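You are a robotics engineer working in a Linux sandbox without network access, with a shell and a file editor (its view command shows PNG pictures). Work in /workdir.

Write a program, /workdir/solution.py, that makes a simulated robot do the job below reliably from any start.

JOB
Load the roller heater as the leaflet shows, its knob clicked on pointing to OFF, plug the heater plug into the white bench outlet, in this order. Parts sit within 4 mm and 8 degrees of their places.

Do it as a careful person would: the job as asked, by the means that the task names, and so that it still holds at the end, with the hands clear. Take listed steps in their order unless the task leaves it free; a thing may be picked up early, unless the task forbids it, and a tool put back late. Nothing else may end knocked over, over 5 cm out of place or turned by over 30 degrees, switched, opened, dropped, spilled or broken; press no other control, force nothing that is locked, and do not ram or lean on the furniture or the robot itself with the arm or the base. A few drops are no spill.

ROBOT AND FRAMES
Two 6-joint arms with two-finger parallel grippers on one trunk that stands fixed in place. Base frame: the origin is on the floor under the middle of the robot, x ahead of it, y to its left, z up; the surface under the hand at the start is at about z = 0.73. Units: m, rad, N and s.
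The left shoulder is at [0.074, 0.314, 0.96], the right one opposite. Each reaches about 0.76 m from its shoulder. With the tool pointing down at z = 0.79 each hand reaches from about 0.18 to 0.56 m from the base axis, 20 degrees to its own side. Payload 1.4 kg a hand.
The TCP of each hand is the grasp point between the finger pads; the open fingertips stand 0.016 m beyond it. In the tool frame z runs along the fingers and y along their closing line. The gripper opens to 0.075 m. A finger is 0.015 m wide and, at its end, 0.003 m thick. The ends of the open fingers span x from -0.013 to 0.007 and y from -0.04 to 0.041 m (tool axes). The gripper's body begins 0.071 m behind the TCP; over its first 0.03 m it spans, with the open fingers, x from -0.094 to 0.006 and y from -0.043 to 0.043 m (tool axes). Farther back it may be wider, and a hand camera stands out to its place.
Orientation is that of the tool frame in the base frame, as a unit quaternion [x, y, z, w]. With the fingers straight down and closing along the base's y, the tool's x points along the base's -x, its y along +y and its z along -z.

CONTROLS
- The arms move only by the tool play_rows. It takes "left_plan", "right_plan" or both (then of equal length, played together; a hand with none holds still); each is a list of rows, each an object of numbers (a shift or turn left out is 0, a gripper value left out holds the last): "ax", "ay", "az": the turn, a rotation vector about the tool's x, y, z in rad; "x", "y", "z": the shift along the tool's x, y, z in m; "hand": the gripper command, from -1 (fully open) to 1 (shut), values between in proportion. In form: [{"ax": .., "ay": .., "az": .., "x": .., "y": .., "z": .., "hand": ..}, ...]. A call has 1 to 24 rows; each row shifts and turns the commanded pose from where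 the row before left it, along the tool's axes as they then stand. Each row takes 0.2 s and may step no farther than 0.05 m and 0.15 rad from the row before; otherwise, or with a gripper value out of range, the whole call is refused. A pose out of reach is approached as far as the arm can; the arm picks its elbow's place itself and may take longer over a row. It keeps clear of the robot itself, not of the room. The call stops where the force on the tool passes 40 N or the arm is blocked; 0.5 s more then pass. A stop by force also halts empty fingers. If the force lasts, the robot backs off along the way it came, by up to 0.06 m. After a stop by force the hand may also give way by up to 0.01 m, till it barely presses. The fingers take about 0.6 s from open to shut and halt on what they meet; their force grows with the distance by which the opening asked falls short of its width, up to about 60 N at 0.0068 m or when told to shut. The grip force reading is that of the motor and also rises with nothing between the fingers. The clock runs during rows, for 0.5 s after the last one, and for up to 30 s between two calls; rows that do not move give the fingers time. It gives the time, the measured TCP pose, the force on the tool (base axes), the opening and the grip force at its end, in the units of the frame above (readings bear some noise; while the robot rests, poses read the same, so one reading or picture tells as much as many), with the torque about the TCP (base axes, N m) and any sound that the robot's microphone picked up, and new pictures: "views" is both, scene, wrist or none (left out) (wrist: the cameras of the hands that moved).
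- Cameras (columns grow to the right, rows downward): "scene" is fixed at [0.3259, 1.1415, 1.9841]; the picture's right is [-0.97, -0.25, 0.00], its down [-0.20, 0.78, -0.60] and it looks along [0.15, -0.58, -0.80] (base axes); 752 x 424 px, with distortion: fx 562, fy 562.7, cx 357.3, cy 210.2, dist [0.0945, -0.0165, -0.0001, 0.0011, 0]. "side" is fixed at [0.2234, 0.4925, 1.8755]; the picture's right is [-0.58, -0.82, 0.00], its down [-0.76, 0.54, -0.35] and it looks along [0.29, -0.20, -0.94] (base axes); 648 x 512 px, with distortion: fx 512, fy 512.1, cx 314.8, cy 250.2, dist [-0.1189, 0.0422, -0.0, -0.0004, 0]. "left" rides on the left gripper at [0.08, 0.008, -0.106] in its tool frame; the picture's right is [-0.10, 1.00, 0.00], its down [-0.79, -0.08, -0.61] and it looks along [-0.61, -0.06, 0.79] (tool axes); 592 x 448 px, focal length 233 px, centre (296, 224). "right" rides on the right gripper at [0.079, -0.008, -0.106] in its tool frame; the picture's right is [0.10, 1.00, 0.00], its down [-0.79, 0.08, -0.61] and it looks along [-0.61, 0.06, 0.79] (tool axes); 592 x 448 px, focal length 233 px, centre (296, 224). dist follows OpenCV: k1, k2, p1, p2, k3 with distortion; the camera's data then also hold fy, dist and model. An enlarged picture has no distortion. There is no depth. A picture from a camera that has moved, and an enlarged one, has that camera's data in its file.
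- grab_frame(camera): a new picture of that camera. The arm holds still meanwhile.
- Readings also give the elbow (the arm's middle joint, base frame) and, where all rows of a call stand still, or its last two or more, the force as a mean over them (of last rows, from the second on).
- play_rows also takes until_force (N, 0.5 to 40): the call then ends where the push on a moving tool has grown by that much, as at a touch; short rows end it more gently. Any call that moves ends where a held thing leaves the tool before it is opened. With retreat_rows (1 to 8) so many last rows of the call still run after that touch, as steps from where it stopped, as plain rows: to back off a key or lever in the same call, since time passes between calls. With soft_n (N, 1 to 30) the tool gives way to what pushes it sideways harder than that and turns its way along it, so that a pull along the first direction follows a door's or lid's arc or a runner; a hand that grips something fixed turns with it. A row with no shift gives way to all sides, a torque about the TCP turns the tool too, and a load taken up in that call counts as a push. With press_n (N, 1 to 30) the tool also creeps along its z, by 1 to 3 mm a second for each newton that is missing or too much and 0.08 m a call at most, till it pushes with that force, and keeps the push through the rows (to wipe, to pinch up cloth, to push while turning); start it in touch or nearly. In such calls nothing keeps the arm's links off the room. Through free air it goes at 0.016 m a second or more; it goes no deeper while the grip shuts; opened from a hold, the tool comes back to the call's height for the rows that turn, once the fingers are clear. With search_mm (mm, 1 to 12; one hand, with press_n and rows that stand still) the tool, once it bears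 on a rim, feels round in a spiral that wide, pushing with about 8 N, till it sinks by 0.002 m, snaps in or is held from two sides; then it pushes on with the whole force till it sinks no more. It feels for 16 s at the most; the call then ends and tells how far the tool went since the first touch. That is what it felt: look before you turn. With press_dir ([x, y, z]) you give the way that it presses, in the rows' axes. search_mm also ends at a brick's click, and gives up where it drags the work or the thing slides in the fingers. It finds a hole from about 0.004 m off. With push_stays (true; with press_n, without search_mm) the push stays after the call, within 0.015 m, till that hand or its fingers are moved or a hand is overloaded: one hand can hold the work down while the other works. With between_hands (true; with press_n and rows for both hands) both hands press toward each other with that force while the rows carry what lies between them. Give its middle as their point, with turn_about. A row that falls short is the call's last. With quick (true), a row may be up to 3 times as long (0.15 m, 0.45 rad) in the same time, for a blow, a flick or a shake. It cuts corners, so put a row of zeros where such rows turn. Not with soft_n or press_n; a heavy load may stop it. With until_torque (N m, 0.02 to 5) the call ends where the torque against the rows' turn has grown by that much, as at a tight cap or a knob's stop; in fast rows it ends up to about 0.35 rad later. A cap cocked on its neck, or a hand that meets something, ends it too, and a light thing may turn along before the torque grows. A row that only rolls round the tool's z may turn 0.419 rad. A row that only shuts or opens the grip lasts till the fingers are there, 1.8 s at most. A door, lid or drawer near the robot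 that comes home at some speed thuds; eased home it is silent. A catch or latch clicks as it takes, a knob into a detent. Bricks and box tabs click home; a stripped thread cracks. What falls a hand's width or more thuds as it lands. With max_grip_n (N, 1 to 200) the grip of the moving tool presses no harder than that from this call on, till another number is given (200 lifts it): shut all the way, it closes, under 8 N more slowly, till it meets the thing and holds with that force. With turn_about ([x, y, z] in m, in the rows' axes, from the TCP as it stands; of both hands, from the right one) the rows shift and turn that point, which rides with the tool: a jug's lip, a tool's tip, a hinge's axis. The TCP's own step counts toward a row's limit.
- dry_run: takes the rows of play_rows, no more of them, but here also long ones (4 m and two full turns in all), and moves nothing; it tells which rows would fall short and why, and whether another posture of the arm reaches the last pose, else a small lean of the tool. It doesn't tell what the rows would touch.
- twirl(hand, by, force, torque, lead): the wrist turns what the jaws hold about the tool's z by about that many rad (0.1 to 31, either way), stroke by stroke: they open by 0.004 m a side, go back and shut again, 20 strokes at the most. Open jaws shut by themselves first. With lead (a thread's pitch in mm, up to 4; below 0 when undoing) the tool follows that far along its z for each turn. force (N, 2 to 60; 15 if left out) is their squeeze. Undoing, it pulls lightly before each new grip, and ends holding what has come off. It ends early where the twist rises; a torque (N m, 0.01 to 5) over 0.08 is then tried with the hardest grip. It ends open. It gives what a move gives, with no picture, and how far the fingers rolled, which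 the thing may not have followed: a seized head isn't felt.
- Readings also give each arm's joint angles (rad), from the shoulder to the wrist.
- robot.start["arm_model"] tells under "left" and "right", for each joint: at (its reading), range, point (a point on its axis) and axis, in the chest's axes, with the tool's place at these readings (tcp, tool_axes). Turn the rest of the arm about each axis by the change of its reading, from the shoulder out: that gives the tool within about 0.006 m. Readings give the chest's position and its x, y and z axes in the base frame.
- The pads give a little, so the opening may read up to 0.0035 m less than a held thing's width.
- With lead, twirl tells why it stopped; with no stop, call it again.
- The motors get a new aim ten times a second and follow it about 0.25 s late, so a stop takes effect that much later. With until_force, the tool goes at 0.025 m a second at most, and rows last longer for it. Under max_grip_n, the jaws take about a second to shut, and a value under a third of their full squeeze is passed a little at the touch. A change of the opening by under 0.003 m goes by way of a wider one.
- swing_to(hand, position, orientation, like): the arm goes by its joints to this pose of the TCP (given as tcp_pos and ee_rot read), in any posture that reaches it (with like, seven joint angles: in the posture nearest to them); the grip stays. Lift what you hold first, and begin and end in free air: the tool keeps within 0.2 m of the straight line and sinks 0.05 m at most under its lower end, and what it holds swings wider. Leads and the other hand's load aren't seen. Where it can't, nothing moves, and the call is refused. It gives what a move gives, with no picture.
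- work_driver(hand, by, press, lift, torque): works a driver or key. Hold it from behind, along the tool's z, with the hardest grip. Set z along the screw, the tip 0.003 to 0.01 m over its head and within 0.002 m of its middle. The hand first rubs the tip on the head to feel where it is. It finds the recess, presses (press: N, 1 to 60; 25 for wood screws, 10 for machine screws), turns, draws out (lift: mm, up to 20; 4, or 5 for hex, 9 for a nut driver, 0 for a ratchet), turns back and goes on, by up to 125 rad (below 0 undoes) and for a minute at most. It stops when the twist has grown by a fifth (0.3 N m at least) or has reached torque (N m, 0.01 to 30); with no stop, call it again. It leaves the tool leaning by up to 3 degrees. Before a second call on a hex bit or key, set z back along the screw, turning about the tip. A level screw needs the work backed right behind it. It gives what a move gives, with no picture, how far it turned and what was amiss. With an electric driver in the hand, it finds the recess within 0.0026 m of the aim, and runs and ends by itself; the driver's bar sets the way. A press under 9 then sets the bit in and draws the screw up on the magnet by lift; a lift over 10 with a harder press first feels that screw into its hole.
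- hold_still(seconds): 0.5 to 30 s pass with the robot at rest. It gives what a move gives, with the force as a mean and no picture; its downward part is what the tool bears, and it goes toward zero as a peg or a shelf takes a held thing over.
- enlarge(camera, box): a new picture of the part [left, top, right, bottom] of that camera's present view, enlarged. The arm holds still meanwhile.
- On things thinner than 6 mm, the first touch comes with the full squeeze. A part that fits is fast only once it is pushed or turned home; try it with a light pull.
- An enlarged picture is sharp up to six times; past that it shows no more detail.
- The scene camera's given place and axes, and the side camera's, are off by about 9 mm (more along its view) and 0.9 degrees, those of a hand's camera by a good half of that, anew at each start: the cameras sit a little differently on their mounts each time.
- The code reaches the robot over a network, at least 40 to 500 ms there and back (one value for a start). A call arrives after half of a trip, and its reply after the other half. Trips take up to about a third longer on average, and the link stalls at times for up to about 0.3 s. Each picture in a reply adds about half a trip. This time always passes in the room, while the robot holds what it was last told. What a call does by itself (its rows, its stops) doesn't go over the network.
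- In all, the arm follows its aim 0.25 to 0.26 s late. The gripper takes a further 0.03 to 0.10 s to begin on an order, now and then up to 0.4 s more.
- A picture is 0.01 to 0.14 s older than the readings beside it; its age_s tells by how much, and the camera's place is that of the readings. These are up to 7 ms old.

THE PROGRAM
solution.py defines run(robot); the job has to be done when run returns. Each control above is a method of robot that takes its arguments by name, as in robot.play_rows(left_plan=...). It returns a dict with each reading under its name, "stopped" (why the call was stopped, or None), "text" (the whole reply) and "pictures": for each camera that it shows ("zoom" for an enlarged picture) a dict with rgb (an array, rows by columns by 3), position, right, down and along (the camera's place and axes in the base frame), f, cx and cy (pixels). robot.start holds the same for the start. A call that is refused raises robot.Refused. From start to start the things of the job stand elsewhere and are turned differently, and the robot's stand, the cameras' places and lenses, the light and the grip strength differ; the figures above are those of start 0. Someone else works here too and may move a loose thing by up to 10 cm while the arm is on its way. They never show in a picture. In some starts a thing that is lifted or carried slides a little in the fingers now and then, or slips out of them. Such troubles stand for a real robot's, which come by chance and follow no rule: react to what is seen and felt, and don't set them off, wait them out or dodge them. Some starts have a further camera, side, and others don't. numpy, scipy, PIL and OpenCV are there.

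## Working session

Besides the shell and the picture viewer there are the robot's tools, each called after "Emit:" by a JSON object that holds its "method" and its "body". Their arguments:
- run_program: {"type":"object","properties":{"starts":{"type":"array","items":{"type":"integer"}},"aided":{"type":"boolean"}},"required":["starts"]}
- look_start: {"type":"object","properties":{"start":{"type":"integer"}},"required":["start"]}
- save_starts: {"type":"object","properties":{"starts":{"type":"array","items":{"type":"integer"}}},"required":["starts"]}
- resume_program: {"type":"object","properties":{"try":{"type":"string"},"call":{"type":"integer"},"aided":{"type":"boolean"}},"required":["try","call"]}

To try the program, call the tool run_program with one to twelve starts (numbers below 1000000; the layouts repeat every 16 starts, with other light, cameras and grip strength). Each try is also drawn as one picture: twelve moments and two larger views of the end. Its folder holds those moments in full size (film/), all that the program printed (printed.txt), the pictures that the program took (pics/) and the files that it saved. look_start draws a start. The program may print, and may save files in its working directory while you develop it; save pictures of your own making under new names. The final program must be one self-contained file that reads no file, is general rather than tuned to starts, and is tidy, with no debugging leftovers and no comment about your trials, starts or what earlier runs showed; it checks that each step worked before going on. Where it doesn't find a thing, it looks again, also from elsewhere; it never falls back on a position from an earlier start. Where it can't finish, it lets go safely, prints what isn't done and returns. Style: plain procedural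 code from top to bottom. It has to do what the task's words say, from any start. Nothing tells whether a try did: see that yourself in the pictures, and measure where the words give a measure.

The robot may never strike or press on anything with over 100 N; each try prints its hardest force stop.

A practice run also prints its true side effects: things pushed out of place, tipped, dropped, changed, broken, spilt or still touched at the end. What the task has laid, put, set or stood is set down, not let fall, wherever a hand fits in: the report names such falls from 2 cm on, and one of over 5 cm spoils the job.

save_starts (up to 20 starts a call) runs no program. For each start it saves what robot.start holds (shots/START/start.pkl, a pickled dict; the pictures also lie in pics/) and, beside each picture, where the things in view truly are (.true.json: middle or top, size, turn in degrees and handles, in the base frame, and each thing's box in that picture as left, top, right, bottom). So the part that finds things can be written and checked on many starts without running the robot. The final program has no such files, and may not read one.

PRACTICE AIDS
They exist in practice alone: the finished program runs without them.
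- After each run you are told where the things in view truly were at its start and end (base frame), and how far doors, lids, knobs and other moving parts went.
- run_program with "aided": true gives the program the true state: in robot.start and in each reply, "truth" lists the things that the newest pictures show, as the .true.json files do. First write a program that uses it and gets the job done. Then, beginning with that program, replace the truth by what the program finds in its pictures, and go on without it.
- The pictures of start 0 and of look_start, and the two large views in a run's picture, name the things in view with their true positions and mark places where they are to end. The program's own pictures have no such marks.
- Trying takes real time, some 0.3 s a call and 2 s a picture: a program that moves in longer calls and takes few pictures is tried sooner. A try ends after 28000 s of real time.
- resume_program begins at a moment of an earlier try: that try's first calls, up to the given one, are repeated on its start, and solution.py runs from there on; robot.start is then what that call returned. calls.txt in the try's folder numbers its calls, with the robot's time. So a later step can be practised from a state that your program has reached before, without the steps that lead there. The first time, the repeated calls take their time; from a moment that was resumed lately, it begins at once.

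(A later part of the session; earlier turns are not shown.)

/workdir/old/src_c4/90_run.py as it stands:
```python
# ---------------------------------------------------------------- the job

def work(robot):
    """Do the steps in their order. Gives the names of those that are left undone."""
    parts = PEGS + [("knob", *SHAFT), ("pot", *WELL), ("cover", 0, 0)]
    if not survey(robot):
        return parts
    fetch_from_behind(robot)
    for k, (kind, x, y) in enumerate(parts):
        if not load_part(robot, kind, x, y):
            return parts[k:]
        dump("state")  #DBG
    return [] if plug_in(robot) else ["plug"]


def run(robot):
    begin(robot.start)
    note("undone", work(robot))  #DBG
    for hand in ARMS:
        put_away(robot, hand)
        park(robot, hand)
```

Emit:
{"method": "run_program", "body": {"starts": [512,513,514,515,516,517,518,519,520,521,522,526]}}

```text
start 512: the program ran to its end; ended at 10 s after 4 calls; force stops 0; side effects: none; picture: runs/041_start512/film.png
truly, at the start (base frame, m): large heated roller middle [0.477, 0.337, 0.761], turned -142.0 degrees; large heated roller middle [0.433, 0.075, 0.761], turned -24.0 degrees; large heated roller middle [0.508, 0.097, 0.761], turned -69.0 degrees; large heated roller middle [0.436, -0.225, 0.761], turned 172.0 degrees; medium heated roller middle [0.479, -0.094, 0.761], turned 158.0 degrees; medium heated roller middle [0.441, 0.292, 0.761], turned 103.0 degrees; medium heated roller middle [0.376, 0.279, 0.761], turned 64.0 degrees; medium heated roller middle [0.454, 0.406, 0.761], turned -67.0 degrees; small heated roller middle [0.417, 0.215, 0.761], turned -25.0 degrees; small heated roller middle [0.397, -0.074, 0.761], turned -104.0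 degrees; small heated roller middle [0.34, 0.004, 0.761], turned -75.0 degrees; small heated roller middle [0.335, -0.125, 0.761], turned 124.0 degrees; small heated roller middle [0.365, 0.099, 0.761], turned 174.0 degrees; roller pin pot middle [0.486, 0.692, 0.752], turned 125.0 degrees; clear roller cover middle [0.648, 0.608, 0.779], turned -100.0 degrees; heat knob middle [0.381, 0.443, 0.739], turned 22.0 degrees
truly, at the end (base frame, m): large heated roller middle [0.477, 0.337, 0.761], turned -142.0 degrees; large heated roller middle [0.433, 0.075, 0.761], turned -24.0 degrees; large heated roller middle [0.508, 0.097, 0.761], turned -69.0 degrees; large heated roller middle [0.436, -0.225, 0.761], turned 172.0 degrees; medium heated roller middle [0.479, -0.094, 0.761], turned 158.0 degrees; medium heated roller middle [0.441, 0.292, 0.761], turned 103.0 degrees; medium heated roller middle [0.376, 0.279, 0.761], turned 64.0 degrees; medium heated roller middle [0.454, 0.406, 0.761], turned -67.0 degrees; small heated roller middle [0.417, 0.215, 0.761], turned -25.0 degrees; small heated roller middle [0.397, -0.074, 0.761], turned -104.0 degrees; small heated roller middle [0.34, 0.004, 0.761], turned -75.0 degrees; small heated roller middle [0.335, -0.125, 0.761], turned 124.0 degrees; small heated roller middle [0.365, 0.099, 0.761], turned 174.0 degrees; roller pin pot middle [0.486, 0.692, 0.752], turned 125.0 degrees; clear roller cover middle [0.648, 0.608, 0.779], turned -100.0 degrees; heat knob middle [0.381, 0.443, 0.739], turned 22.0 degrees
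Not in place: large roller, large roller, large roller, large roller, medium roller, medium roller, medium roller, medium roller, small roller, small roller, small roller, small roller, small roller, knob, pot, cover, plug

start 513: the program ran to its end; ended at 1133 s after 561 calls; force stops 0; side effects: none; picture: runs/041_start513/film.png
truly, at the start (base frame, m): large heated roller middle [0.33, 0.051, 0.761], turned 64.0 degrees; large heated roller middle [0.377, -0.134, 0.761], turned 84.0 degrees; large heated roller middle [0.713, 0.347, 0.761], turned -116.0 degrees; large heated roller middle [0.297, -0.083, 0.761], turned -55.0 degrees; medium heated roller middle [0.513, -0.08, 0.761], turned -48.0 degrees; medium heated roller middle [0.737, 0.131, 0.761], turned 143.0 degrees; medium heated roller middle [0.447, 0.154, 0.761], turned -94.0 degrees; medium heated roller middle [0.389, 0.265, 0.761], turned -14.0 degrees; small heated roller middle [0.367, 0.118, 0.761], turned 38.0 degrees; small heated roller middle [0.517, 0.13, 0.761], turned 170.0 degrees; small heated roller middle [0.441, 0.387, 0.761], turned 1.0 degrees; small heated roller middle [0.494, 0.025, 0.761], turned -97.0 degrees; small heated roller middle [0.356, 0.313, 0.761], turned 96.0 degrees; roller pin pot middle [0.408, 0.491, 0.752], turned -127.0 degrees; clear roller cover middle [0.621, 0.697, 0.779], turned -93.0 degrees; heat knob middle [0.457, 0.444, 0.739], turned 51.0 degrees
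truly, at the end (base frame, m): large heated roller middle [0.638, 0.353, 0.803], turned 84.0 degrees; large heated roller middle [0.658, 0.46, 0.803], turned 133.0 degrees; large heated roller middle [0.628, 0.298, 0.803], turned -129.0 degrees; large heated roller middle [0.648, 0.406, 0.803], turned -7.0 degrees; medium heated roller middle [0.605, 0.47, 0.803], turned -9.0 degrees; medium heated roller middle [0.595, 0.417, 0.803], turned 140.0 degrees; medium heated roller middle [0.586, 0.362, 0.803], turned -84.0 degrees; medium heated roller middle [0.576, 0.308, 0.803], turned 4.0 degrees; small heated roller middle [0.545, 0.398, 0.803], turned 57.0 degrees; small heated roller middle [0.552, 0.44, 0.803], turned 178.0 degrees; small heated roller middle [0.537, 0.355, 0.803], turned -20.0 degrees; small heated roller middle [0.56, 0.482, 0.803], turned -79.0 degrees; small heated roller middle [0.529, 0.313, 0.803], turned 95.0 degrees; roller pin pot middle [0.612, 0.232, 0.774], turned -138.0 degrees; clear roller cover middle [0.596, 0.389, 0.815], turned -100.0 degrees; heat knob middle [0.524, 0.248, 0.775], turned -102.0 degrees
The heater is loaded and plugged in.

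start 514: the program ran to its end; ended at 1059 s after 552 calls; force stops 0; side effects: none; picture: runs/041_start514/film.png
truly, at the start (base frame, m): large heated roller middle [0.442, -0.094, 0.761], turned -117.0 degrees; large heated roller middle [0.344, 0.052, 0.761], turned -35.0 degrees; large heated roller middle [0.403, 0.113, 0.761], turned 99.0 degrees; large heated roller middle [0.461, -0.193, 0.761], turned -52.0 degrees; medium heated roller middle [0.359, -0.028, 0.761], turned 80.0 degrees; medium heated roller middle [0.507, -0.013, 0.761], turned 134.0 degrees; medium heated roller middle [0.632, -0.248, 0.761], turned 97.0 degrees; medium heated roller middle [0.395, 0.379, 0.761], turned -28.0 degrees; small heated roller middle [0.413, -0.28, 0.761], turned -171.0 degrees; small heated roller middle [0.34, -0.106, 0.761], turned 141.0 degrees; small heated roller middle [0.354, -0.178, 0.761], turned 53.0 degrees; small heated roller middle [0.431, 0.199, 0.761], turned 62.0 degrees; small heated roller middle [0.305, -0.133, 0.761], turned -156.0 degrees; roller pin pot middle [0.483, 0.654, 0.752], turned -117.0 degrees; clear roller cover middle [0.632, 0.551, 0.779], turned -104.0 degrees; heat knob middle [0.471, 0.447, 0.739], turned 125.0 degrees
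truly, at the end (base frame, m): large heated roller middle [0.648, 0.266, 0.803], turned -88.0 degrees; large heated roller middle [0.638, 0.211, 0.803], turned 28.0 degrees; large heated roller middle [0.628, 0.157, 0.803], turned 118.0 degrees; large heated roller middle [0.658, 0.319, 0.803], turned -17.0 degrees; medium heated roller middle [0.595, 0.275, 0.803], turned 120.0 degrees; medium heated roller middle [0.586, 0.221, 0.803], turned 155.0 degrees; medium heated roller middle [0.605, 0.329, 0.803], turned 161.0 degrees; medium heated roller middle [0.576, 0.167, 0.803], turned -47.0 degrees; small heated roller middle [0.56, 0.341, 0.803], turned -120.0 degrees; small heated roller middle [0.536, 0.214, 0.803], turned -121.0 degrees; small heated roller middle [0.552, 0.299, 0.803], turned 89.0 degrees; small heated roller middle [0.529, 0.172, 0.803], turned 71.0 degrees; small heated roller middle [0.544, 0.257, 0.803], turned -107.0 degrees; roller pin pot middle [0.613, 0.09, 0.774], turned -147.0 degrees; clear roller cover middle [0.594, 0.246, 0.815], turned -100.0 degrees; heat knob middle [0.524, 0.107, 0.775], turned -101.0 degrees
The heater is loaded and plugged in.

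start 515: the program ran to its end; ended at 956 s after 508 calls; force stops 0; side effects: none; picture: runs/041_start515/film.png
truly, at the start (base frame, m): large heated roller middle [0.35, 0.126, 0.761], turned -117.0 degrees; large heated roller middle [0.405, 0.067, 0.761], turned 56.0 degrees; large heated roller middle [0.37, 0.195, 0.761], turned 131.0 degrees; large heated roller middle [0.287, -0.008, 0.761], turned 176.0 degrees; medium heated roller middle [0.395, -0.063, 0.761], turned 141.0 degrees; medium heated roller middle [0.379, 0.439, 0.761], turned 35.0 degrees; medium heated roller middle [0.324, -0.092, 0.761], turned -119.0 degrees; medium heated roller middle [0.469, 0.021, 0.761], turned -147.0 degrees; small heated roller middle [0.476, -0.219, 0.761], turned 164.0 degrees; small heated roller middle [0.335, 0.039, 0.761], turned 67.0 degrees; small heated roller middle [0.344, 0.261, 0.761], turned 77.0 degrees; small heated roller middle [0.264, 0.054, 0.761], turned -21.0 degrees; small heated roller middle [0.428, -0.007, 0.761], turned -108.0 degrees; roller pin pot middle [0.423, 0.714, 0.752], turned -158.0 degrees; clear roller cover middle [0.576, 0.754, 0.779], turned 135.0 degrees; heat knob middle [0.523, 0.553, 0.739], turned -62.0 degrees
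truly, at the end (base frame, m): large heated roller middle [0.603, 0.317, 0.803], turned -38.0 degrees; large heated roller middle [0.613, 0.371, 0.803], turned 135.0 degrees; large heated roller middle [0.593, 0.264, 0.803], turned 147.0 degrees; large heated roller middle [0.623, 0.426, 0.803], turned -76.0 degrees; medium heated roller middle [0.56, 0.381, 0.803], turned 170.0 degrees; medium heated roller middle [0.54, 0.272, 0.803], turned 14.0 degrees; medium heated roller middle [0.57, 0.435, 0.803], turned -70.0 degrees; medium heated roller middle [0.55, 0.327, 0.803], turned -158.0 degrees; small heated roller middle [0.524, 0.447, 0.803], turned -156.0 degrees; small heated roller middle [0.501, 0.32, 0.803], turned 96.0 degrees; small heated roller middle [0.493, 0.277, 0.803], turned 106.0 degrees; small heated roller middle [0.509, 0.362, 0.803], turned 37.0 degrees; small heated roller middle [0.517, 0.405, 0.803], turned -80.0 degrees; roller pin pot middle [0.577, 0.196, 0.774], turned 161.0 degrees; clear roller cover middle [0.559, 0.353, 0.815], turned 80.0 degrees; heat knob middle [0.488, 0.213, 0.775], turned -100.0 degrees
The heater is loaded and plugged in.

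start 516: the program ran to its end; ended at 1088 s after 542 calls; force stops 0; side effects: none; picture: runs/041_start516/film.png
truly, at the start (base frame, m): large heated roller middle [0.375, 0.026, 0.761], turned -83.0 degrees; large heated roller middle [0.445, -0.233, 0.761], turned -51.0 degrees; large heated roller middle [0.312, -0.118, 0.761], turned -77.0 degrees; large heated roller middle [0.462, -0.085, 0.761], turned 112.0 degrees; medium heated roller middle [0.437, 0.097, 0.761], turned 95.0 degrees; medium heated roller middle [0.513, 0.07, 0.761], turned -110.0 degrees; medium heated roller middle [0.764, 0.182, 0.761], turned 42.0 degrees; medium heated roller middle [0.455, 0.228, 0.761], turned 167.0 degrees; small heated roller middle [0.444, 0.339, 0.761], turned -112.0 degrees; small heated roller middle [0.367, 0.136, 0.761], turned -93.0 degrees; small heated roller middle [0.496, -0.033, 0.761], turned 26.0 degrees; small heated roller middle [0.61, -0.225, 0.761], turned 69.0 degrees; small heated roller middle [0.485, -0.173, 0.761], turned 75.0 degrees; roller pin pot middle [0.455, 0.437, 0.752], turned -82.0 degrees; clear roller cover middle [0.647, 0.623, 0.779], turned -100.0 degrees; heat knob middle [0.434, 0.583, 0.739], turned 161.0 degrees
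truly, at the end (base frame, m): large heated roller middle [0.628, 0.228, 0.803], turned -54.0 degrees; large heated roller middle [0.658, 0.39, 0.803], turned -22.0 degrees; large heated roller middle [0.648, 0.336, 0.803], turned -38.0 degrees; large heated roller middle [0.638, 0.282, 0.803], turned 122.0 degrees; medium heated roller middle [0.595, 0.346, 0.803], turned 113.0 degrees; medium heated roller middle [0.606, 0.4, 0.803], turned -91.0 degrees; medium heated roller middle [0.576, 0.237, 0.803], turned 2.0 degrees; medium heated roller middle [0.586, 0.292, 0.803], turned 166.0 degrees; small heated roller middle [0.529, 0.242, 0.803], turned -123.0 degrees; small heated roller middle [0.537, 0.284, 0.803], turned -85.0 degrees; small heated roller middle [0.545, 0.327, 0.803], turned 55.0 degrees; small heated roller middle [0.56, 0.412, 0.803], turned 126.0 degrees; small heated roller middle [0.552, 0.369, 0.803], turned 114.0 degrees; roller pin pot middle [0.613, 0.16, 0.774], turned -93.0 degrees; clear roller cover middle [0.594, 0.318, 0.815], turned -100.0 degrees; heat knob middle [0.524, 0.177, 0.775], turned -101.0 degrees
The heater is loaded and plugged in.

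start 517: the program ran to its end; ended at 1254 s after 576 calls; force stops 0; side effects: none; picture: runs/041_start517/film.png
truly, at the start (base frame, m): large heated roller middle [0.381, 0.25, 0.761], turned -34.0 degrees; large heated roller middle [0.412, -0.173, 0.761], turned -62.0 degrees; large heated roller middle [0.719, 0.15, 0.761], turned -103.0 degrees; large heated roller middle [0.362, -0.049, 0.761], turned -24.0 degrees; medium heated roller middle [0.494, 0.031, 0.761], turned -172.0 degrees; medium heated roller middle [0.44, 0.309, 0.761], turned -7.0 degrees; medium heated roller middle [0.289, 0.129, 0.761], turned -162.0 degrees; medium heated roller middle [0.4, 0.028, 0.761], turned -22.0 degrees; small heated roller middle [0.394, 0.352, 0.761], turned 170.0 degrees; small heated roller middle [0.47, -0.259, 0.761], turned 161.0 degrees; small heated roller middle [0.357, 0.19, 0.761], turned 43.0 degrees; small heated roller middle [0.321, -0.172, 0.761], turned -38.0 degrees; small heated roller middle [0.564, -0.257, 0.761], turned -40.0 degrees; roller pin pot middle [0.498, 0.527, 0.752], turned 145.0 degrees; clear roller cover middle [0.607, 0.651, 0.779], turned 132.0 degrees; heat knob middle [0.454, 0.449, 0.739], turned -20.0 degrees
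truly, at the end (base frame, m): large heated roller middle [0.593, 0.192, 0.803], turned -21.0 degrees; large heated roller middle [0.613, 0.301, 0.803], turned 41.0 degrees; large heated roller middle [0.623, 0.355, 0.803], turned -120.0 degrees; large heated roller middle [0.603, 0.247, 0.803], turned 16.0 degrees; medium heated roller middle [0.57, 0.364, 0.803], turned -152.0 degrees; medium heated roller middle [0.54, 0.202, 0.803], turned -13.0 degrees; medium heated roller middle [0.55, 0.256, 0.803], turned -110.0 degrees; medium heated roller middle [0.56, 0.31, 0.803], turned 11.0 degrees; small heated roller middle [0.493, 0.207, 0.803], turned 154.0 degrees; small heated roller middle [0.517, 0.334, 0.803], turned -165.0 degrees; small heated roller middle [0.501, 0.249, 0.803], turned 56.0 degrees; small heated roller middle [0.509, 0.292, 0.803], turned 14.0 degrees; small heated roller middle [0.524, 0.376, 0.803], turned 25.0 degrees; roller pin pot middle [0.577, 0.125, 0.774], turned 127.0 degrees; clear roller cover middle [0.559, 0.282, 0.815], turned 80.0 degrees; heat knob middle [0.488, 0.142, 0.775], turned -101.0 degrees
The heater is loaded and plugged in.

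start 518: the program ran to its end; ended at 974 s after 521 calls; force stops 0; side effects: none; picture: runs/041_start518/film.png
truly, at the start (base frame, m): large heated roller middle [0.401, -0.078, 0.761], turned -87.0 degrees; large heated roller middle [0.379, -0.211, 0.761], turned -6.0 degrees; large heated roller middle [0.436, 0.313, 0.761], turned 99.0 degrees; large heated roller middle [0.427, -0.288, 0.761], turned -38.0 degrees; medium heated roller middle [0.522, -0.032, 0.761], turned -27.0 degrees; medium heated roller middle [0.396, 0.187, 0.761], turned 124.0 degrees; medium heated roller middle [0.46, -0.137, 0.761], turned 66.0 degrees; medium heated roller middle [0.322, -0.138, 0.761], turned -36.0 degrees; small heated roller middle [0.523, -0.114, 0.761], turned -20.0 degrees; small heated roller middle [0.695, 0.02, 0.761], turned -124.0 degrees; small heated roller middle [0.484, -0.208, 0.761], turned 125.0 degrees; small heated roller middle [0.445, 0.039, 0.761], turned -169.0 degrees; small heated roller middle [0.573, -0.285, 0.761], turned 35.0 degrees; roller pin pot middle [0.512, 0.431, 0.752], turned 147.0 degrees; clear roller cover middle [0.646, 0.557, 0.779], turned -98.0 degrees; heat knob middle [0.461, 0.384, 0.739], turned -126.0 degrees
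truly, at the end (base frame, m): large heated roller middle [0.638, 0.211, 0.803], turned -57.0 degrees; large heated roller middle [0.648, 0.265, 0.803], turned 33.0 degrees; large heated roller middle [0.629, 0.157, 0.803], turned 88.0 degrees; large heated roller middle [0.658, 0.319, 0.803], turned 2.0 degrees; medium heated roller middle [0.586, 0.221, 0.803], turned -8.0 degrees; medium heated roller middle [0.576, 0.167, 0.803], turned 134.0 degrees; medium heated roller middle [0.595, 0.275, 0.803], turned 105.0 degrees; medium heated roller middle [0.605, 0.329, 0.803], turned 13.0 degrees; small heated roller middle [0.537, 0.214, 0.803], turned 10.0 degrees; small heated roller middle [0.551, 0.299, 0.803], turned -145.0 degrees; small heated roller middle [0.544, 0.256, 0.803], turned 156.0 degrees; small heated roller middle [0.528, 0.172, 0.803], turned -151.0 degrees; small heated roller middle [0.559, 0.341, 0.803], turned 95.0 degrees; roller pin pot middle [0.613, 0.09, 0.774], turned 137.0 degrees; clear roller cover middle [0.595, 0.247, 0.815], turned -100.0 degrees; heat knob middle [0.524, 0.107, 0.775], turned -100.0 degrees
The heater is loaded and plugged in.

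start 519: the program ran to its end; ended at 903 s after 525 calls; force stops 0; side effects: none; picture: runs/041_start519/film.png
truly, at the start (base frame, m): large heated roller middle [0.378, 0.239, 0.761], turned 96.0 degrees; large heated roller middle [0.397, 0.166, 0.761], turned 124.0 degrees; large heated roller middle [0.518, 0.016, 0.761], turned 27.0 degrees; large heated roller middle [0.502, -0.215, 0.761], turned 153.0 degrees; medium heated roller middle [0.378, 0.073, 0.761], turned -1.0 degrees; medium heated roller middle [0.432, 0.043, 0.761], turned -63.0 degrees; medium heated roller middle [0.419, -0.099, 0.761], turned 129.0 degrees; medium heated roller middle [0.441, 0.42, 0.761], turned -33.0 degrees; small heated roller middle [0.423, -0.186, 0.761], turned 52.0 degrees; small heated roller middle [0.484, -0.087, 0.761], turned 170.0 degrees; small heated roller middle [0.465, -0.008, 0.761], turned -65.0 degrees; small heated roller middle [0.424, -0.033, 0.761], turned 118.0 degrees; small heated roller middle [0.384, -0.262, 0.761], turned -89.0 degrees; roller pin pot middle [0.574, 0.446, 0.752], turned -94.0 degrees; clear roller cover middle [0.651, 0.64, 0.779], turned -83.0 degrees; heat knob middle [0.484, 0.378, 0.739], turned -112.0 degrees
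truly, at the end (base frame, m): large heated roller middle [0.628, 0.157, 0.803], turned 95.0 degrees; large heated roller middle [0.638, 0.212, 0.803], turned 122.0 degrees; large heated roller middle [0.648, 0.265, 0.803], turned 16.0 degrees; large heated roller middle [0.658, 0.32, 0.803], turned 162.0 degrees; medium heated roller middle [0.585, 0.221, 0.803], turned 28.0 degrees; medium heated roller middle [0.595, 0.275, 0.803], turned -34.0 degrees; medium heated roller middle [0.605, 0.329, 0.803], turned 177.0 degrees; medium heated roller middle [0.575, 0.167, 0.803], turned -65.0 degrees; small heated roller middle [0.552, 0.298, 0.803], turned 90.0 degrees; small heated roller middle [0.544, 0.256, 0.803], turned -171.0 degrees; small heated roller middle [0.528, 0.172, 0.803], turned -78.0 degrees; small heated roller middle [0.536, 0.214, 0.803], turned 136.0 degrees; small heated roller middle [0.56, 0.341, 0.803], turned -53.0 degrees; roller pin pot middle [0.612, 0.09, 0.774], turned -95.0 degrees; clear roller cover middle [0.595, 0.246, 0.815], turned -100.0 degrees; heat knob middle [0.524, 0.107, 0.775], turned -100.0 degrees
The heater is loaded and plugged in.

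start 520: the program ran to its end; ended at 864 s after 521 calls; force stops 0; side effects: none; picture: runs/041_start520/film.png
truly, at the start (base frame, m): large heated roller middle [0.459, 0.346, 0.761], turned 177.0 degrees; large heated roller middle [0.402, 0.06, 0.761], turned 6.0 degrees; large heated roller middle [0.687, 0.092, 0.761], turned 43.0 degrees; large heated roller middle [0.511, 0.048, 0.761], turned -140.0 degrees; medium heated roller middle [0.685, -0.169, 0.761], turned 67.0 degrees; medium heated roller middle [0.39, -0.086, 0.761], turned 54.0 degrees; medium heated roller middle [0.361, -0.156, 0.761], turned -59.0 degrees; medium heated roller middle [0.505, 0.417, 0.761], turned -25.0 degrees; small heated roller middle [0.481, -0.036, 0.761], turned -66.0 degrees; small heated roller middle [0.423, 0.127, 0.761], turned -8.0 degrees; small heated roller middle [0.389, 0.258, 0.761], turned 16.0 degrees; small heated roller middle [0.44, -0.198, 0.761], turned -159.0 degrees; small heated roller middle [0.436, 0.229, 0.761], turned -37.0 degrees; roller pin pot middle [0.457, 0.454, 0.752], turned 116.0 degrees; clear roller cover middle [0.568, 0.66, 0.779], turned -92.0 degrees; heat knob middle [0.385, 0.362, 0.739], turned 123.0 degrees
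truly, at the end (base frame, m): large heated roller middle [0.629, 0.227, 0.803], turned 156.0 degrees; large heated roller middle [0.639, 0.282, 0.803], turned 15.0 degrees; large heated roller middle [0.659, 0.39, 0.803], turned 22.0 degrees; large heated roller middle [0.649, 0.336, 0.803], turned -131.0 degrees; medium heated roller middle [0.605, 0.4, 0.803], turned 145.0 degrees; medium heated roller middle [0.585, 0.292, 0.803], turned 95.0 degrees; medium heated roller middle [0.595, 0.346, 0.803], turned -10.0 degrees; medium heated roller middle [0.575, 0.237, 0.803], turned -26.0 degrees; small heated roller middle [0.552, 0.369, 0.803], turned -37.0 degrees; small heated roller middle [0.544, 0.327, 0.803], turned 11.0 degrees; small heated roller middle [0.528, 0.242, 0.803], turned 18.0 degrees; small heated roller middle [0.56, 0.412, 0.803], turned -118.0 degrees; small heated roller middle [0.537, 0.285, 0.803], turned -39.0 degrees; roller pin pot middle [0.612, 0.161, 0.774], turned 105.0 degrees; clear roller cover middle [0.596, 0.317, 0.815], turned -100.0 degrees; heat knob middle [0.524, 0.177, 0.775], turned -101.0 degrees
The heater is loaded and plugged in.

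start 521: the program ran to its end; ended at 1059 s after 537 calls; force stops 0; side effects: none; picture: runs/041_start521/film.png
truly, at the start (base frame, m): large heated roller middle [0.385, -0.202, 0.761], turned -176.0 degrees; large heated roller middle [0.407, 0.258, 0.761], turned 107.0 degrees; large heated roller middle [0.39, 0.137, 0.761], turned 101.0 degrees; large heated roller middle [0.552, -0.24, 0.761], turned 48.0 degrees; medium heated roller middle [0.488, -0.107, 0.761], turned -125.0 degrees; medium heated roller middle [0.458, 0.091, 0.761], turned -80.0 degrees; medium heated roller middle [0.367, 0.201, 0.761], turned -149.0 degrees; medium heated roller middle [0.301, 0.158, 0.761], turned -40.0 degrees; small heated roller middle [0.311, 0.003, 0.761], turned -125.0 degrees; small heated roller middle [0.32, -0.118, 0.761], turned 42.0 degrees; small heated roller middle [0.337, 0.065, 0.761], turned -20.0 degrees; small heated roller middle [0.433, 0.034, 0.761], turned 56.0 degrees; small heated roller middle [0.429, -0.149, 0.761], turned -97.0 degrees; roller pin pot middle [0.375, 0.378, 0.752], turned 123.0 degrees; clear roller cover middle [0.597, 0.629, 0.779], turned 48.0 degrees; heat knob middle [0.426, 0.464, 0.739], turned 140.0 degrees
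truly, at the end (base frame, m): large heated roller middle [0.613, 0.301, 0.803], turned -146.0 degrees; large heated roller middle [0.593, 0.193, 0.803], turned 87.0 degrees; large heated roller middle [0.603, 0.247, 0.803], turned 171.0 degrees; large heated roller middle [0.623, 0.354, 0.803], turned 167.0 degrees; medium heated roller middle [0.57, 0.364, 0.803], turned -95.0 degrees; medium heated roller middle [0.56, 0.31, 0.803], turned -20.0 degrees; medium heated roller middle [0.54, 0.202, 0.803], turned -140.0 degrees; medium heated roller middle [0.55, 0.256, 0.803], turned 10.0 degrees; small heated roller middle [0.509, 0.292, 0.803], turned -95.0 degrees; small heated roller middle [0.517, 0.334, 0.803], turned 92.0 degrees; small heated roller middle [0.493, 0.207, 0.803], turned 10.0 degrees; small heated roller middle [0.501, 0.25, 0.803], turned 87.0 degrees; small heated roller middle [0.525, 0.376, 0.803], turned -57.0 degrees; roller pin pot middle [0.577, 0.125, 0.774], turned 153.0 degrees; clear roller cover middle [0.559, 0.283, 0.815], turned -100.0 degrees; heat knob middle [0.488, 0.142, 0.775], turned -101.0 degrees
The heater is loaded and plugged in.

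start 522: the program ran to its end; ended at 807 s after 497 calls; force stops 0; side effects: none; picture: runs/041_start522/film.png
truly, at the start (base frame, m): large heated roller middle [0.361, -0.018, 0.761], turned -80.0 degrees; large heated roller middle [0.679, -0.143, 0.761], turned -29.0 degrees; large heated roller middle [0.513, 0.138, 0.761], turned -86.0 degrees; large heated roller middle [0.29, -0.078, 0.761], turned 144.0 degrees; medium heated roller middle [0.365, -0.157, 0.761], turned 72.0 degrees; medium heated roller middle [0.739, 0.278, 0.761], turned 134.0 degrees; medium heated roller middle [0.404, 0.309, 0.761], turned 17.0 degrees; medium heated roller middle [0.413, 0.233, 0.761], turned -7.0 degrees; small heated roller middle [0.461, 0.075, 0.761], turned 6.0 degrees; small heated roller middle [0.292, 0.066, 0.761], turned -112.0 degrees; small heated roller middle [0.488, -0.088, 0.761], turned -100.0 degrees; small heated roller middle [0.456, -0.017, 0.761], turned -102.0 degrees; small heated roller middle [0.466, 0.172, 0.761], turned -158.0 degrees; roller pin pot middle [0.391, 0.478, 0.752], turned -118.0 degrees; clear roller cover middle [0.585, 0.77, 0.779], turned -98.0 degrees; heat knob middle [0.416, 0.409, 0.739], turned -53.0 degrees
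truly, at the end (base frame, m): large heated roller middle [0.638, 0.353, 0.803], turned -59.0 degrees; large heated roller middle [0.658, 0.461, 0.803], turned 31.0 degrees; large heated roller middle [0.628, 0.299, 0.803], turned -67.0 degrees; large heated roller middle [0.648, 0.407, 0.803], turned -165.0 degrees; medium heated roller middle [0.596, 0.417, 0.803], turned 123.0 degrees; medium heated roller middle [0.405, 0.364, 0.744], turned 66.0 degrees; medium heated roller middle [0.575, 0.308, 0.803], turned 17.0 degrees; medium heated roller middle [0.586, 0.363, 0.803], turned -8.0 degrees; small heated roller middle [0.461, 0.075, 0.761], turned 6.0 degrees; small heated roller middle [0.292, 0.066, 0.761], turned -112.0 degrees; small heated roller middle [0.488, -0.088, 0.761], turned -100.0 degrees; small heated roller middle [0.456, -0.017, 0.761], turned -102.0 degrees; small heated roller middle [0.466, 0.172, 0.761], turned -158.0 degrees; roller pin pot middle [0.391, 0.478, 0.752], turned -118.0 degrees; clear roller cover middle [0.585, 0.77, 0.779], turned -98.0 degrees; heat knob middle [0.416, 0.409, 0.739], turned -53.0 degrees
Not in place: medium roller, small roller, small roller, small roller, small roller, small roller, knob, pot, cover, plug

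start 526: the program ran to its end; ended at 1105 s after 592 calls; force stops 0; side effects: none; picture: runs/041_start526/film.png
truly, at the start (base frame, m): large heated roller middle [0.449, -0.087, 0.761], turned -82.0 degrees; large heated roller middle [0.399, 0.068, 0.761], turned -102.0 degrees; large heated roller middle [0.441, 0.253, 0.761], turned -166.0 degrees; large heated roller middle [0.481, -0.173, 0.761], turned -21.0 degrees; medium heated roller middle [0.388, -0.284, 0.761], turned 45.0 degrees; medium heated roller middle [0.363, -0.062, 0.761], turned 136.0 degrees; medium heated roller middle [0.32, -0.17, 0.761], turned -4.0 degrees; medium heated roller middle [0.781, 0.141, 0.761], turned 104.0 degrees; small heated roller middle [0.395, -0.209, 0.761], turned 153.0 degrees; small heated roller middle [0.495, 0.062, 0.761], turned -77.0 degrees; small heated roller middle [0.598, -0.291, 0.761], turned 57.0 degrees; small heated roller middle [0.388, -0.113, 0.761], turned -109.0 degrees; small heated roller middle [0.402, 0.164, 0.761], turned -126.0 degrees; roller pin pot middle [0.457, 0.365, 0.752], turned 82.0 degrees; clear roller cover middle [0.605, 0.566, 0.779], turned -127.0 degrees; heat knob middle [0.44, 0.474, 0.739], turned 53.0 degrees
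truly, at the end (base frame, m): large heated roller middle [0.648, 0.265, 0.803], turned -44.0 degrees; large heated roller middle [0.639, 0.212, 0.803], turned -93.0 degrees; large heated roller middle [0.629, 0.157, 0.803], turned 178.0 degrees; large heated roller middle [0.658, 0.319, 0.803], turned 16.0 degrees; medium heated roller middle [0.605, 0.329, 0.803], turned 103.0 degrees; medium heated roller middle [0.586, 0.221, 0.803], turned 164.0 degrees; medium heated roller middle [0.595, 0.275, 0.803], turned 45.0 degrees; medium heated roller middle [0.575, 0.166, 0.803], turned 73.0 degrees; small heated roller middle [0.552, 0.298, 0.803], turned -165.0 degrees; small heated roller middle [0.537, 0.214, 0.803], turned -19.0 degrees; small heated roller middle [0.56, 0.341, 0.803], turned 116.0 degrees; small heated roller middle [0.544, 0.256, 0.803], turned -80.0 degrees; small heated roller middle [0.528, 0.172, 0.803], turned -118.0 degrees; roller pin pot middle [0.612, 0.091, 0.774], turned 80.0 degrees; clear roller cover middle [0.595, 0.247, 0.815], turned 80.0 degrees; heat knob middle [0.524, 0.107, 0.775], turned -101.0 degrees
The heater is loaded and plugged in.
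```

```bash
cd /workdir; cp solution.py old/final_v1.py; cat runs/041_start512/printed.txt; cat runs/041_start512/calls.txt; ls runs/041_start512 runs/041_start512/pics; cat runs/041_start522/printed.txt; cat src/90_run.py src/40_calib.py
```

```text
Not in place: large roller, large roller, large roller, large roller, medium roller, medium roller, medium roller, medium roller, small roller, small roller, small roller, small roller, small roller, knob, pot, cover, plug
1 0.9 s play_rows
2 3.9 s play_rows
3 4.8 s swing_to
4 9.5 s play_rows
runs/041_start512:
calls.txt
film
film.png
pics
printed.txt
solution.py

runs/041_start512/pics:
000_left.json
000_left.png
000_right.json
000_right.png
000_scene.json
000_scene.png
000_side.json
000_side.png
Not in place: medium roller, small roller, small roller, small roller, small roller, small roller, knob, pot, cover, plug
# ---------------------------------------------------------------- the job

def work(robot, steps):
    """Do the steps in their order, taking each off the list once it is done."""
    if not survey(robot):
        return
    for _ in range(3):
        fetch_from_behind(robot)
    while steps:
        kind, *place = steps[0]
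        if not (plug_in(robot) if kind == "plug" else load_part(robot, kind, *place)):
            return
        steps.pop(0)
        dump("state")  #DBG


def run(robot):
    steps = PEGS + [("knob", *SHAFT), ("pot", *WELL), ("cover", 0, 0), ("plug",)]
    begin(robot.start)
    try:
        work(robot, steps)
    except Exception as error:    # whatever has gone wrong, the hands still have to be emptied and cleared
        note(__import__("traceback").format_exc())  #DBG
        print("Stopped early:", repr(error))
        for arm in ARMS.values():
            arm.update(command=arm["read"], unsure=True)
    for hand in ARMS:
        if not put_away(robot, hand):
            print(f"The {hand} hand found no place for what it holds.")
        park(robot, hand)
    names = [f"{kind} roller" if kind in ROWS else kind for kind, *_ in steps]
    print("Not in place: " + ", ".join(names) if names else "The heater is loaded and plugged in.")
# ---------------------------------------------------------------- calibration
# An arm's errors: six joint offsets, six joint compliances, the shift and turn of its camera on the mount,
# and the height and the two tilts of the trunk, which both arms share.

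USUAL_ERRORS = np.array([0, 3, 8, 12, 0, 8] + [0, 1, 1.55, 7.5, 12.5, 0] + [0] * 6 + [-3.5, 0, -16]) / 1000
ERROR_SPREAD = np.array([28, 14, 16, 45, 32, 40] + [0.1, 0.5, 0.7, 2, 2.5, 1] + [4, 4, 7.5] + [7] * 3 + [2, 5, 5]) / 1000
HEATER_SPREAD = np.array([0.05, 0.05, 0.001, 1e-5, 1e-5, 0.1])
SIGHTING_NOISE = np.diag([0.0004] * 3 + [0.001] * 3) ** 2


def fingertips_in(view, gap):
    """Pixels of the two fingertips, seen against a bright background, or None."""
    grey = view["image"].mean(2)
    tips = carried(view["tool"], [(FINGERTIP[0], sign * (gap / 2 + FINGERTIP[1]), FINGERTIP[2]) for sign in (-1, 1)])
    span = int(0.13 * view["f"])
    found = []
    for column, row in project(view, tips).astype(int):
        patch = grey[max(row - span, 0):row + span, max(column - span, 0):column + span]
        dark, bright = np.percentile(patch, (5, 60))
        _, labels, stats, _ = cv2.connectedComponentsWithStats((patch < (dark + bright) / 2).astype(np.uint8))
        if bright < dark + 25 or not labels[-1].any():
            return None
        finger = np.bincount(labels[-1][labels[-1] > 0]).argmax()
        top = stats[finger, cv2.CC_STAT_TOP]
        if top < 3 or (labels[top:top + 4] == finger).sum() > 0.16 * view["f"]:
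            return None
        middle = np.nonzero(labels[top:top + 4] == finger)[1].mean()
        above, below = patch[top - 1:top + 1, int(round(middle))]
        fraction = np.clip((above - (dark + bright) / 2) / max(above - below, 1), 0, 1)
        found.append((middle + max(column - span, 0), top - 1 + fraction + max(row - span, 0)))
    return carried(inverse(view["tool"]), tips), (np.array(found) - view["centre"]) / view["f"]


def calibration_misses(hand, errors, heater):
    """Weighted differences between what the hand's camera has seen and what these errors would show it."""
    arm = ARMS[hand]
    mount = camera_mount(hand, errors)
    misses = [(errors - USUAL_ERRORS) / ERROR_SPREAD]
    for tips, directions in arm["fingertips"]:
        local = carried(inverse(mount), tips)
        misses.append((local[:, :2] / local[:, 2:] - directions).ravel() / 0.001)
    if arm["sightings"]:
        reads, cameras, seen, weights = (np.array(part) for part in zip(*arm["sightings"]))
        expected = cameras @ inverse(true_pose(hand, reads, errors) @ mount) @ heater
        misses.append((weights @ change_to(expected, seen)[:, :, None]).ravel())
    return np.concatenate(misses)


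def adjust_calibration(rounds=3):
    """Least squares for both arms' errors and the heater's pose, over all that has been seen so far."""
    step = 1e-4
    columns = {"left": np.r_[6:24, 42:45], "right": np.r_[24:45]}
    for done in range(rounds):
        heater = WORLD["heater"]
        normal, pull = np.diag(np.arange(45) < 6).astype(float), np.zeros(45)
        pull[2] = (BENCH_Z - heater[2, 3]) / HEATER_SPREAD[2]
        for hand, arm in ARMS.items():
            errors, sighted = arm["errors"], 6 * len(arm["sightings"])
            misses = calibration_misses(hand, errors, heater)
            slopes = np.zeros((len(misses), 45))
            for k, change in enumerate(np.diag(HEATER_SPREAD) * step):
                slopes[:, k] = (calibration_misses(hand, errors, nudged(heater, change)) - misses) / step
            for k, change in zip(columns[hand], np.diag(ERROR_SPREAD) * step):
                slopes[:, k] = (calibration_misses(hand, errors + change, heater) - misses) / step
            trust = np.ones(len(misses))
            if sighted and done:
                trust[-sighted:] = np.repeat(1 / (1 + (misses[-sighted:].reshape(-1, 6) ** 2).mean(1) / 4), 6)
            normal += slopes.T @ (slopes * trust[:, None])
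            pull -= slopes.T @ (misses * trust)
        change = np.linalg.solve(normal, pull)
        WORLD["heater"] = nudged(heater, change[:6] * HEATER_SPREAD)
        for hand, arm in ARMS.items():
            arm["errors"] = arm["errors"] + change[columns[hand]] * ERROR_SPREAD


def heater_roughly(view):
    """The heater's pose by its dark plate in a white surround, or None."""
    cell = 0.004
    grid = level_grid((0.25, -0.3), (0.95, 0.9), BENCH_Z + PLATE_Z, cell)
    colours, seen = laid_flat(view, grid)
    tint = np.log(colours + 2) - np.log(bench_colour(view) + 2)
    not_bench = tint[..., 0] - tint[..., 1] > 0.15
    white, dark = seen & not_bench & (tint[..., 1] > 0.15), seen & not_bench & (tint[..., 1] < -0.1)
    a, b = np.meshgrid(*[np.arange(-55, 56) * cell] * 2, indexing="ij")
    best, best_score = None, 0.8
    for yaw in np.arange(-45, 46, 3) * DEGREE:
        x, y = a * np.cos(yaw) + b * np.sin(yaw), b * np.cos(yaw) - a * np.sin(yaw)
        plate = (np.abs(x) < PLATE_X) & (np.abs(y) < PLATE_Y)
        rim = (np.abs(x) < BODY_X) & (y > BODY_Y[0]) & (y < BODY_Y[1]) & ~plate
        score = averaged(dark - 0.5 * white, plate / plate.sum()) + averaged(white - 1.0 * dark, rim / rim.sum())
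        if score.max() > best_score:
            place = grid[np.unravel_index(score.argmax(), score.shape)]
            best, best_score = pose_at(place - PLATE_Z * UP, yaw * UP), score.max()
    return best


def heater_guesses(view):
    """Where the heater should seem to stand, and where it would if one of the arm's joints were far off."""
    errors = ARMS[view["hand"]]["errors"]
    changes = [0 * errors] + [size * np.diag(ERROR_SPREAD)[joint] for joint in (3, 4, 0) for size in (2, -2)]
    return [view["tool"] @ inverse(true_pose(view["hand"], view["read"], errors + change)) @ WORLD["heater"]
            for change in changes]


def sight_heater(view, coarse=False):
    """Fit the heater in a picture and keep the result for the calibration. Tells whether it was found."""
    spread = [0.02] * 3 + [0.06] * 3 if coarse else [0.004] * 3 + [0.015] * 3
    reaches = (10, 8, 5, 3, 2, 1.5) if coarse else (5, 3, 2, 1.5)
    for pose in heater_guesses(view)[:None if coarse else 1]:
        if coarse:
            pose = swung_onto_edges(view, heater_edges, pose, 2 * int(0.07 * view["f"]), np.arange(-8, 9, 4) * DEGREE)
        pose, share, information = fit_edges([view], heater_edges, pose, spread, reaches)
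        note("sight", view["hand"], coarse, share, change_to(pose, WORLD["heater"]) * 1e3)  #DBG
        if share >= 0.6:
            weight = np.linalg.cholesky(inverse(inverse(information) + SIGHTING_NOISE)).T
            ARMS[view["hand"]]["sightings"].append((view["read"], view["pose"], pose, weight))
            return True
    return False


def bench_colour(view):
    """The colour of the green bench in this camera, kept from the last picture that showed enough of it."""
    colours, seen = laid_flat(view, level_grid((0.3, -0.3), (0.8, 0.8), BENCH_Z, 0.008))
    green = colours[seen & (colours[..., 1] > 1.12 * colours[..., 0]) & (colours[..., 1] > 0.8 * colours[..., 2])]
    if len(green) > 150:
        ARMS[view["hand"]]["bench colour"] = np.median(green, 0)
    return ARMS[view["hand"]]["bench colour"]
```

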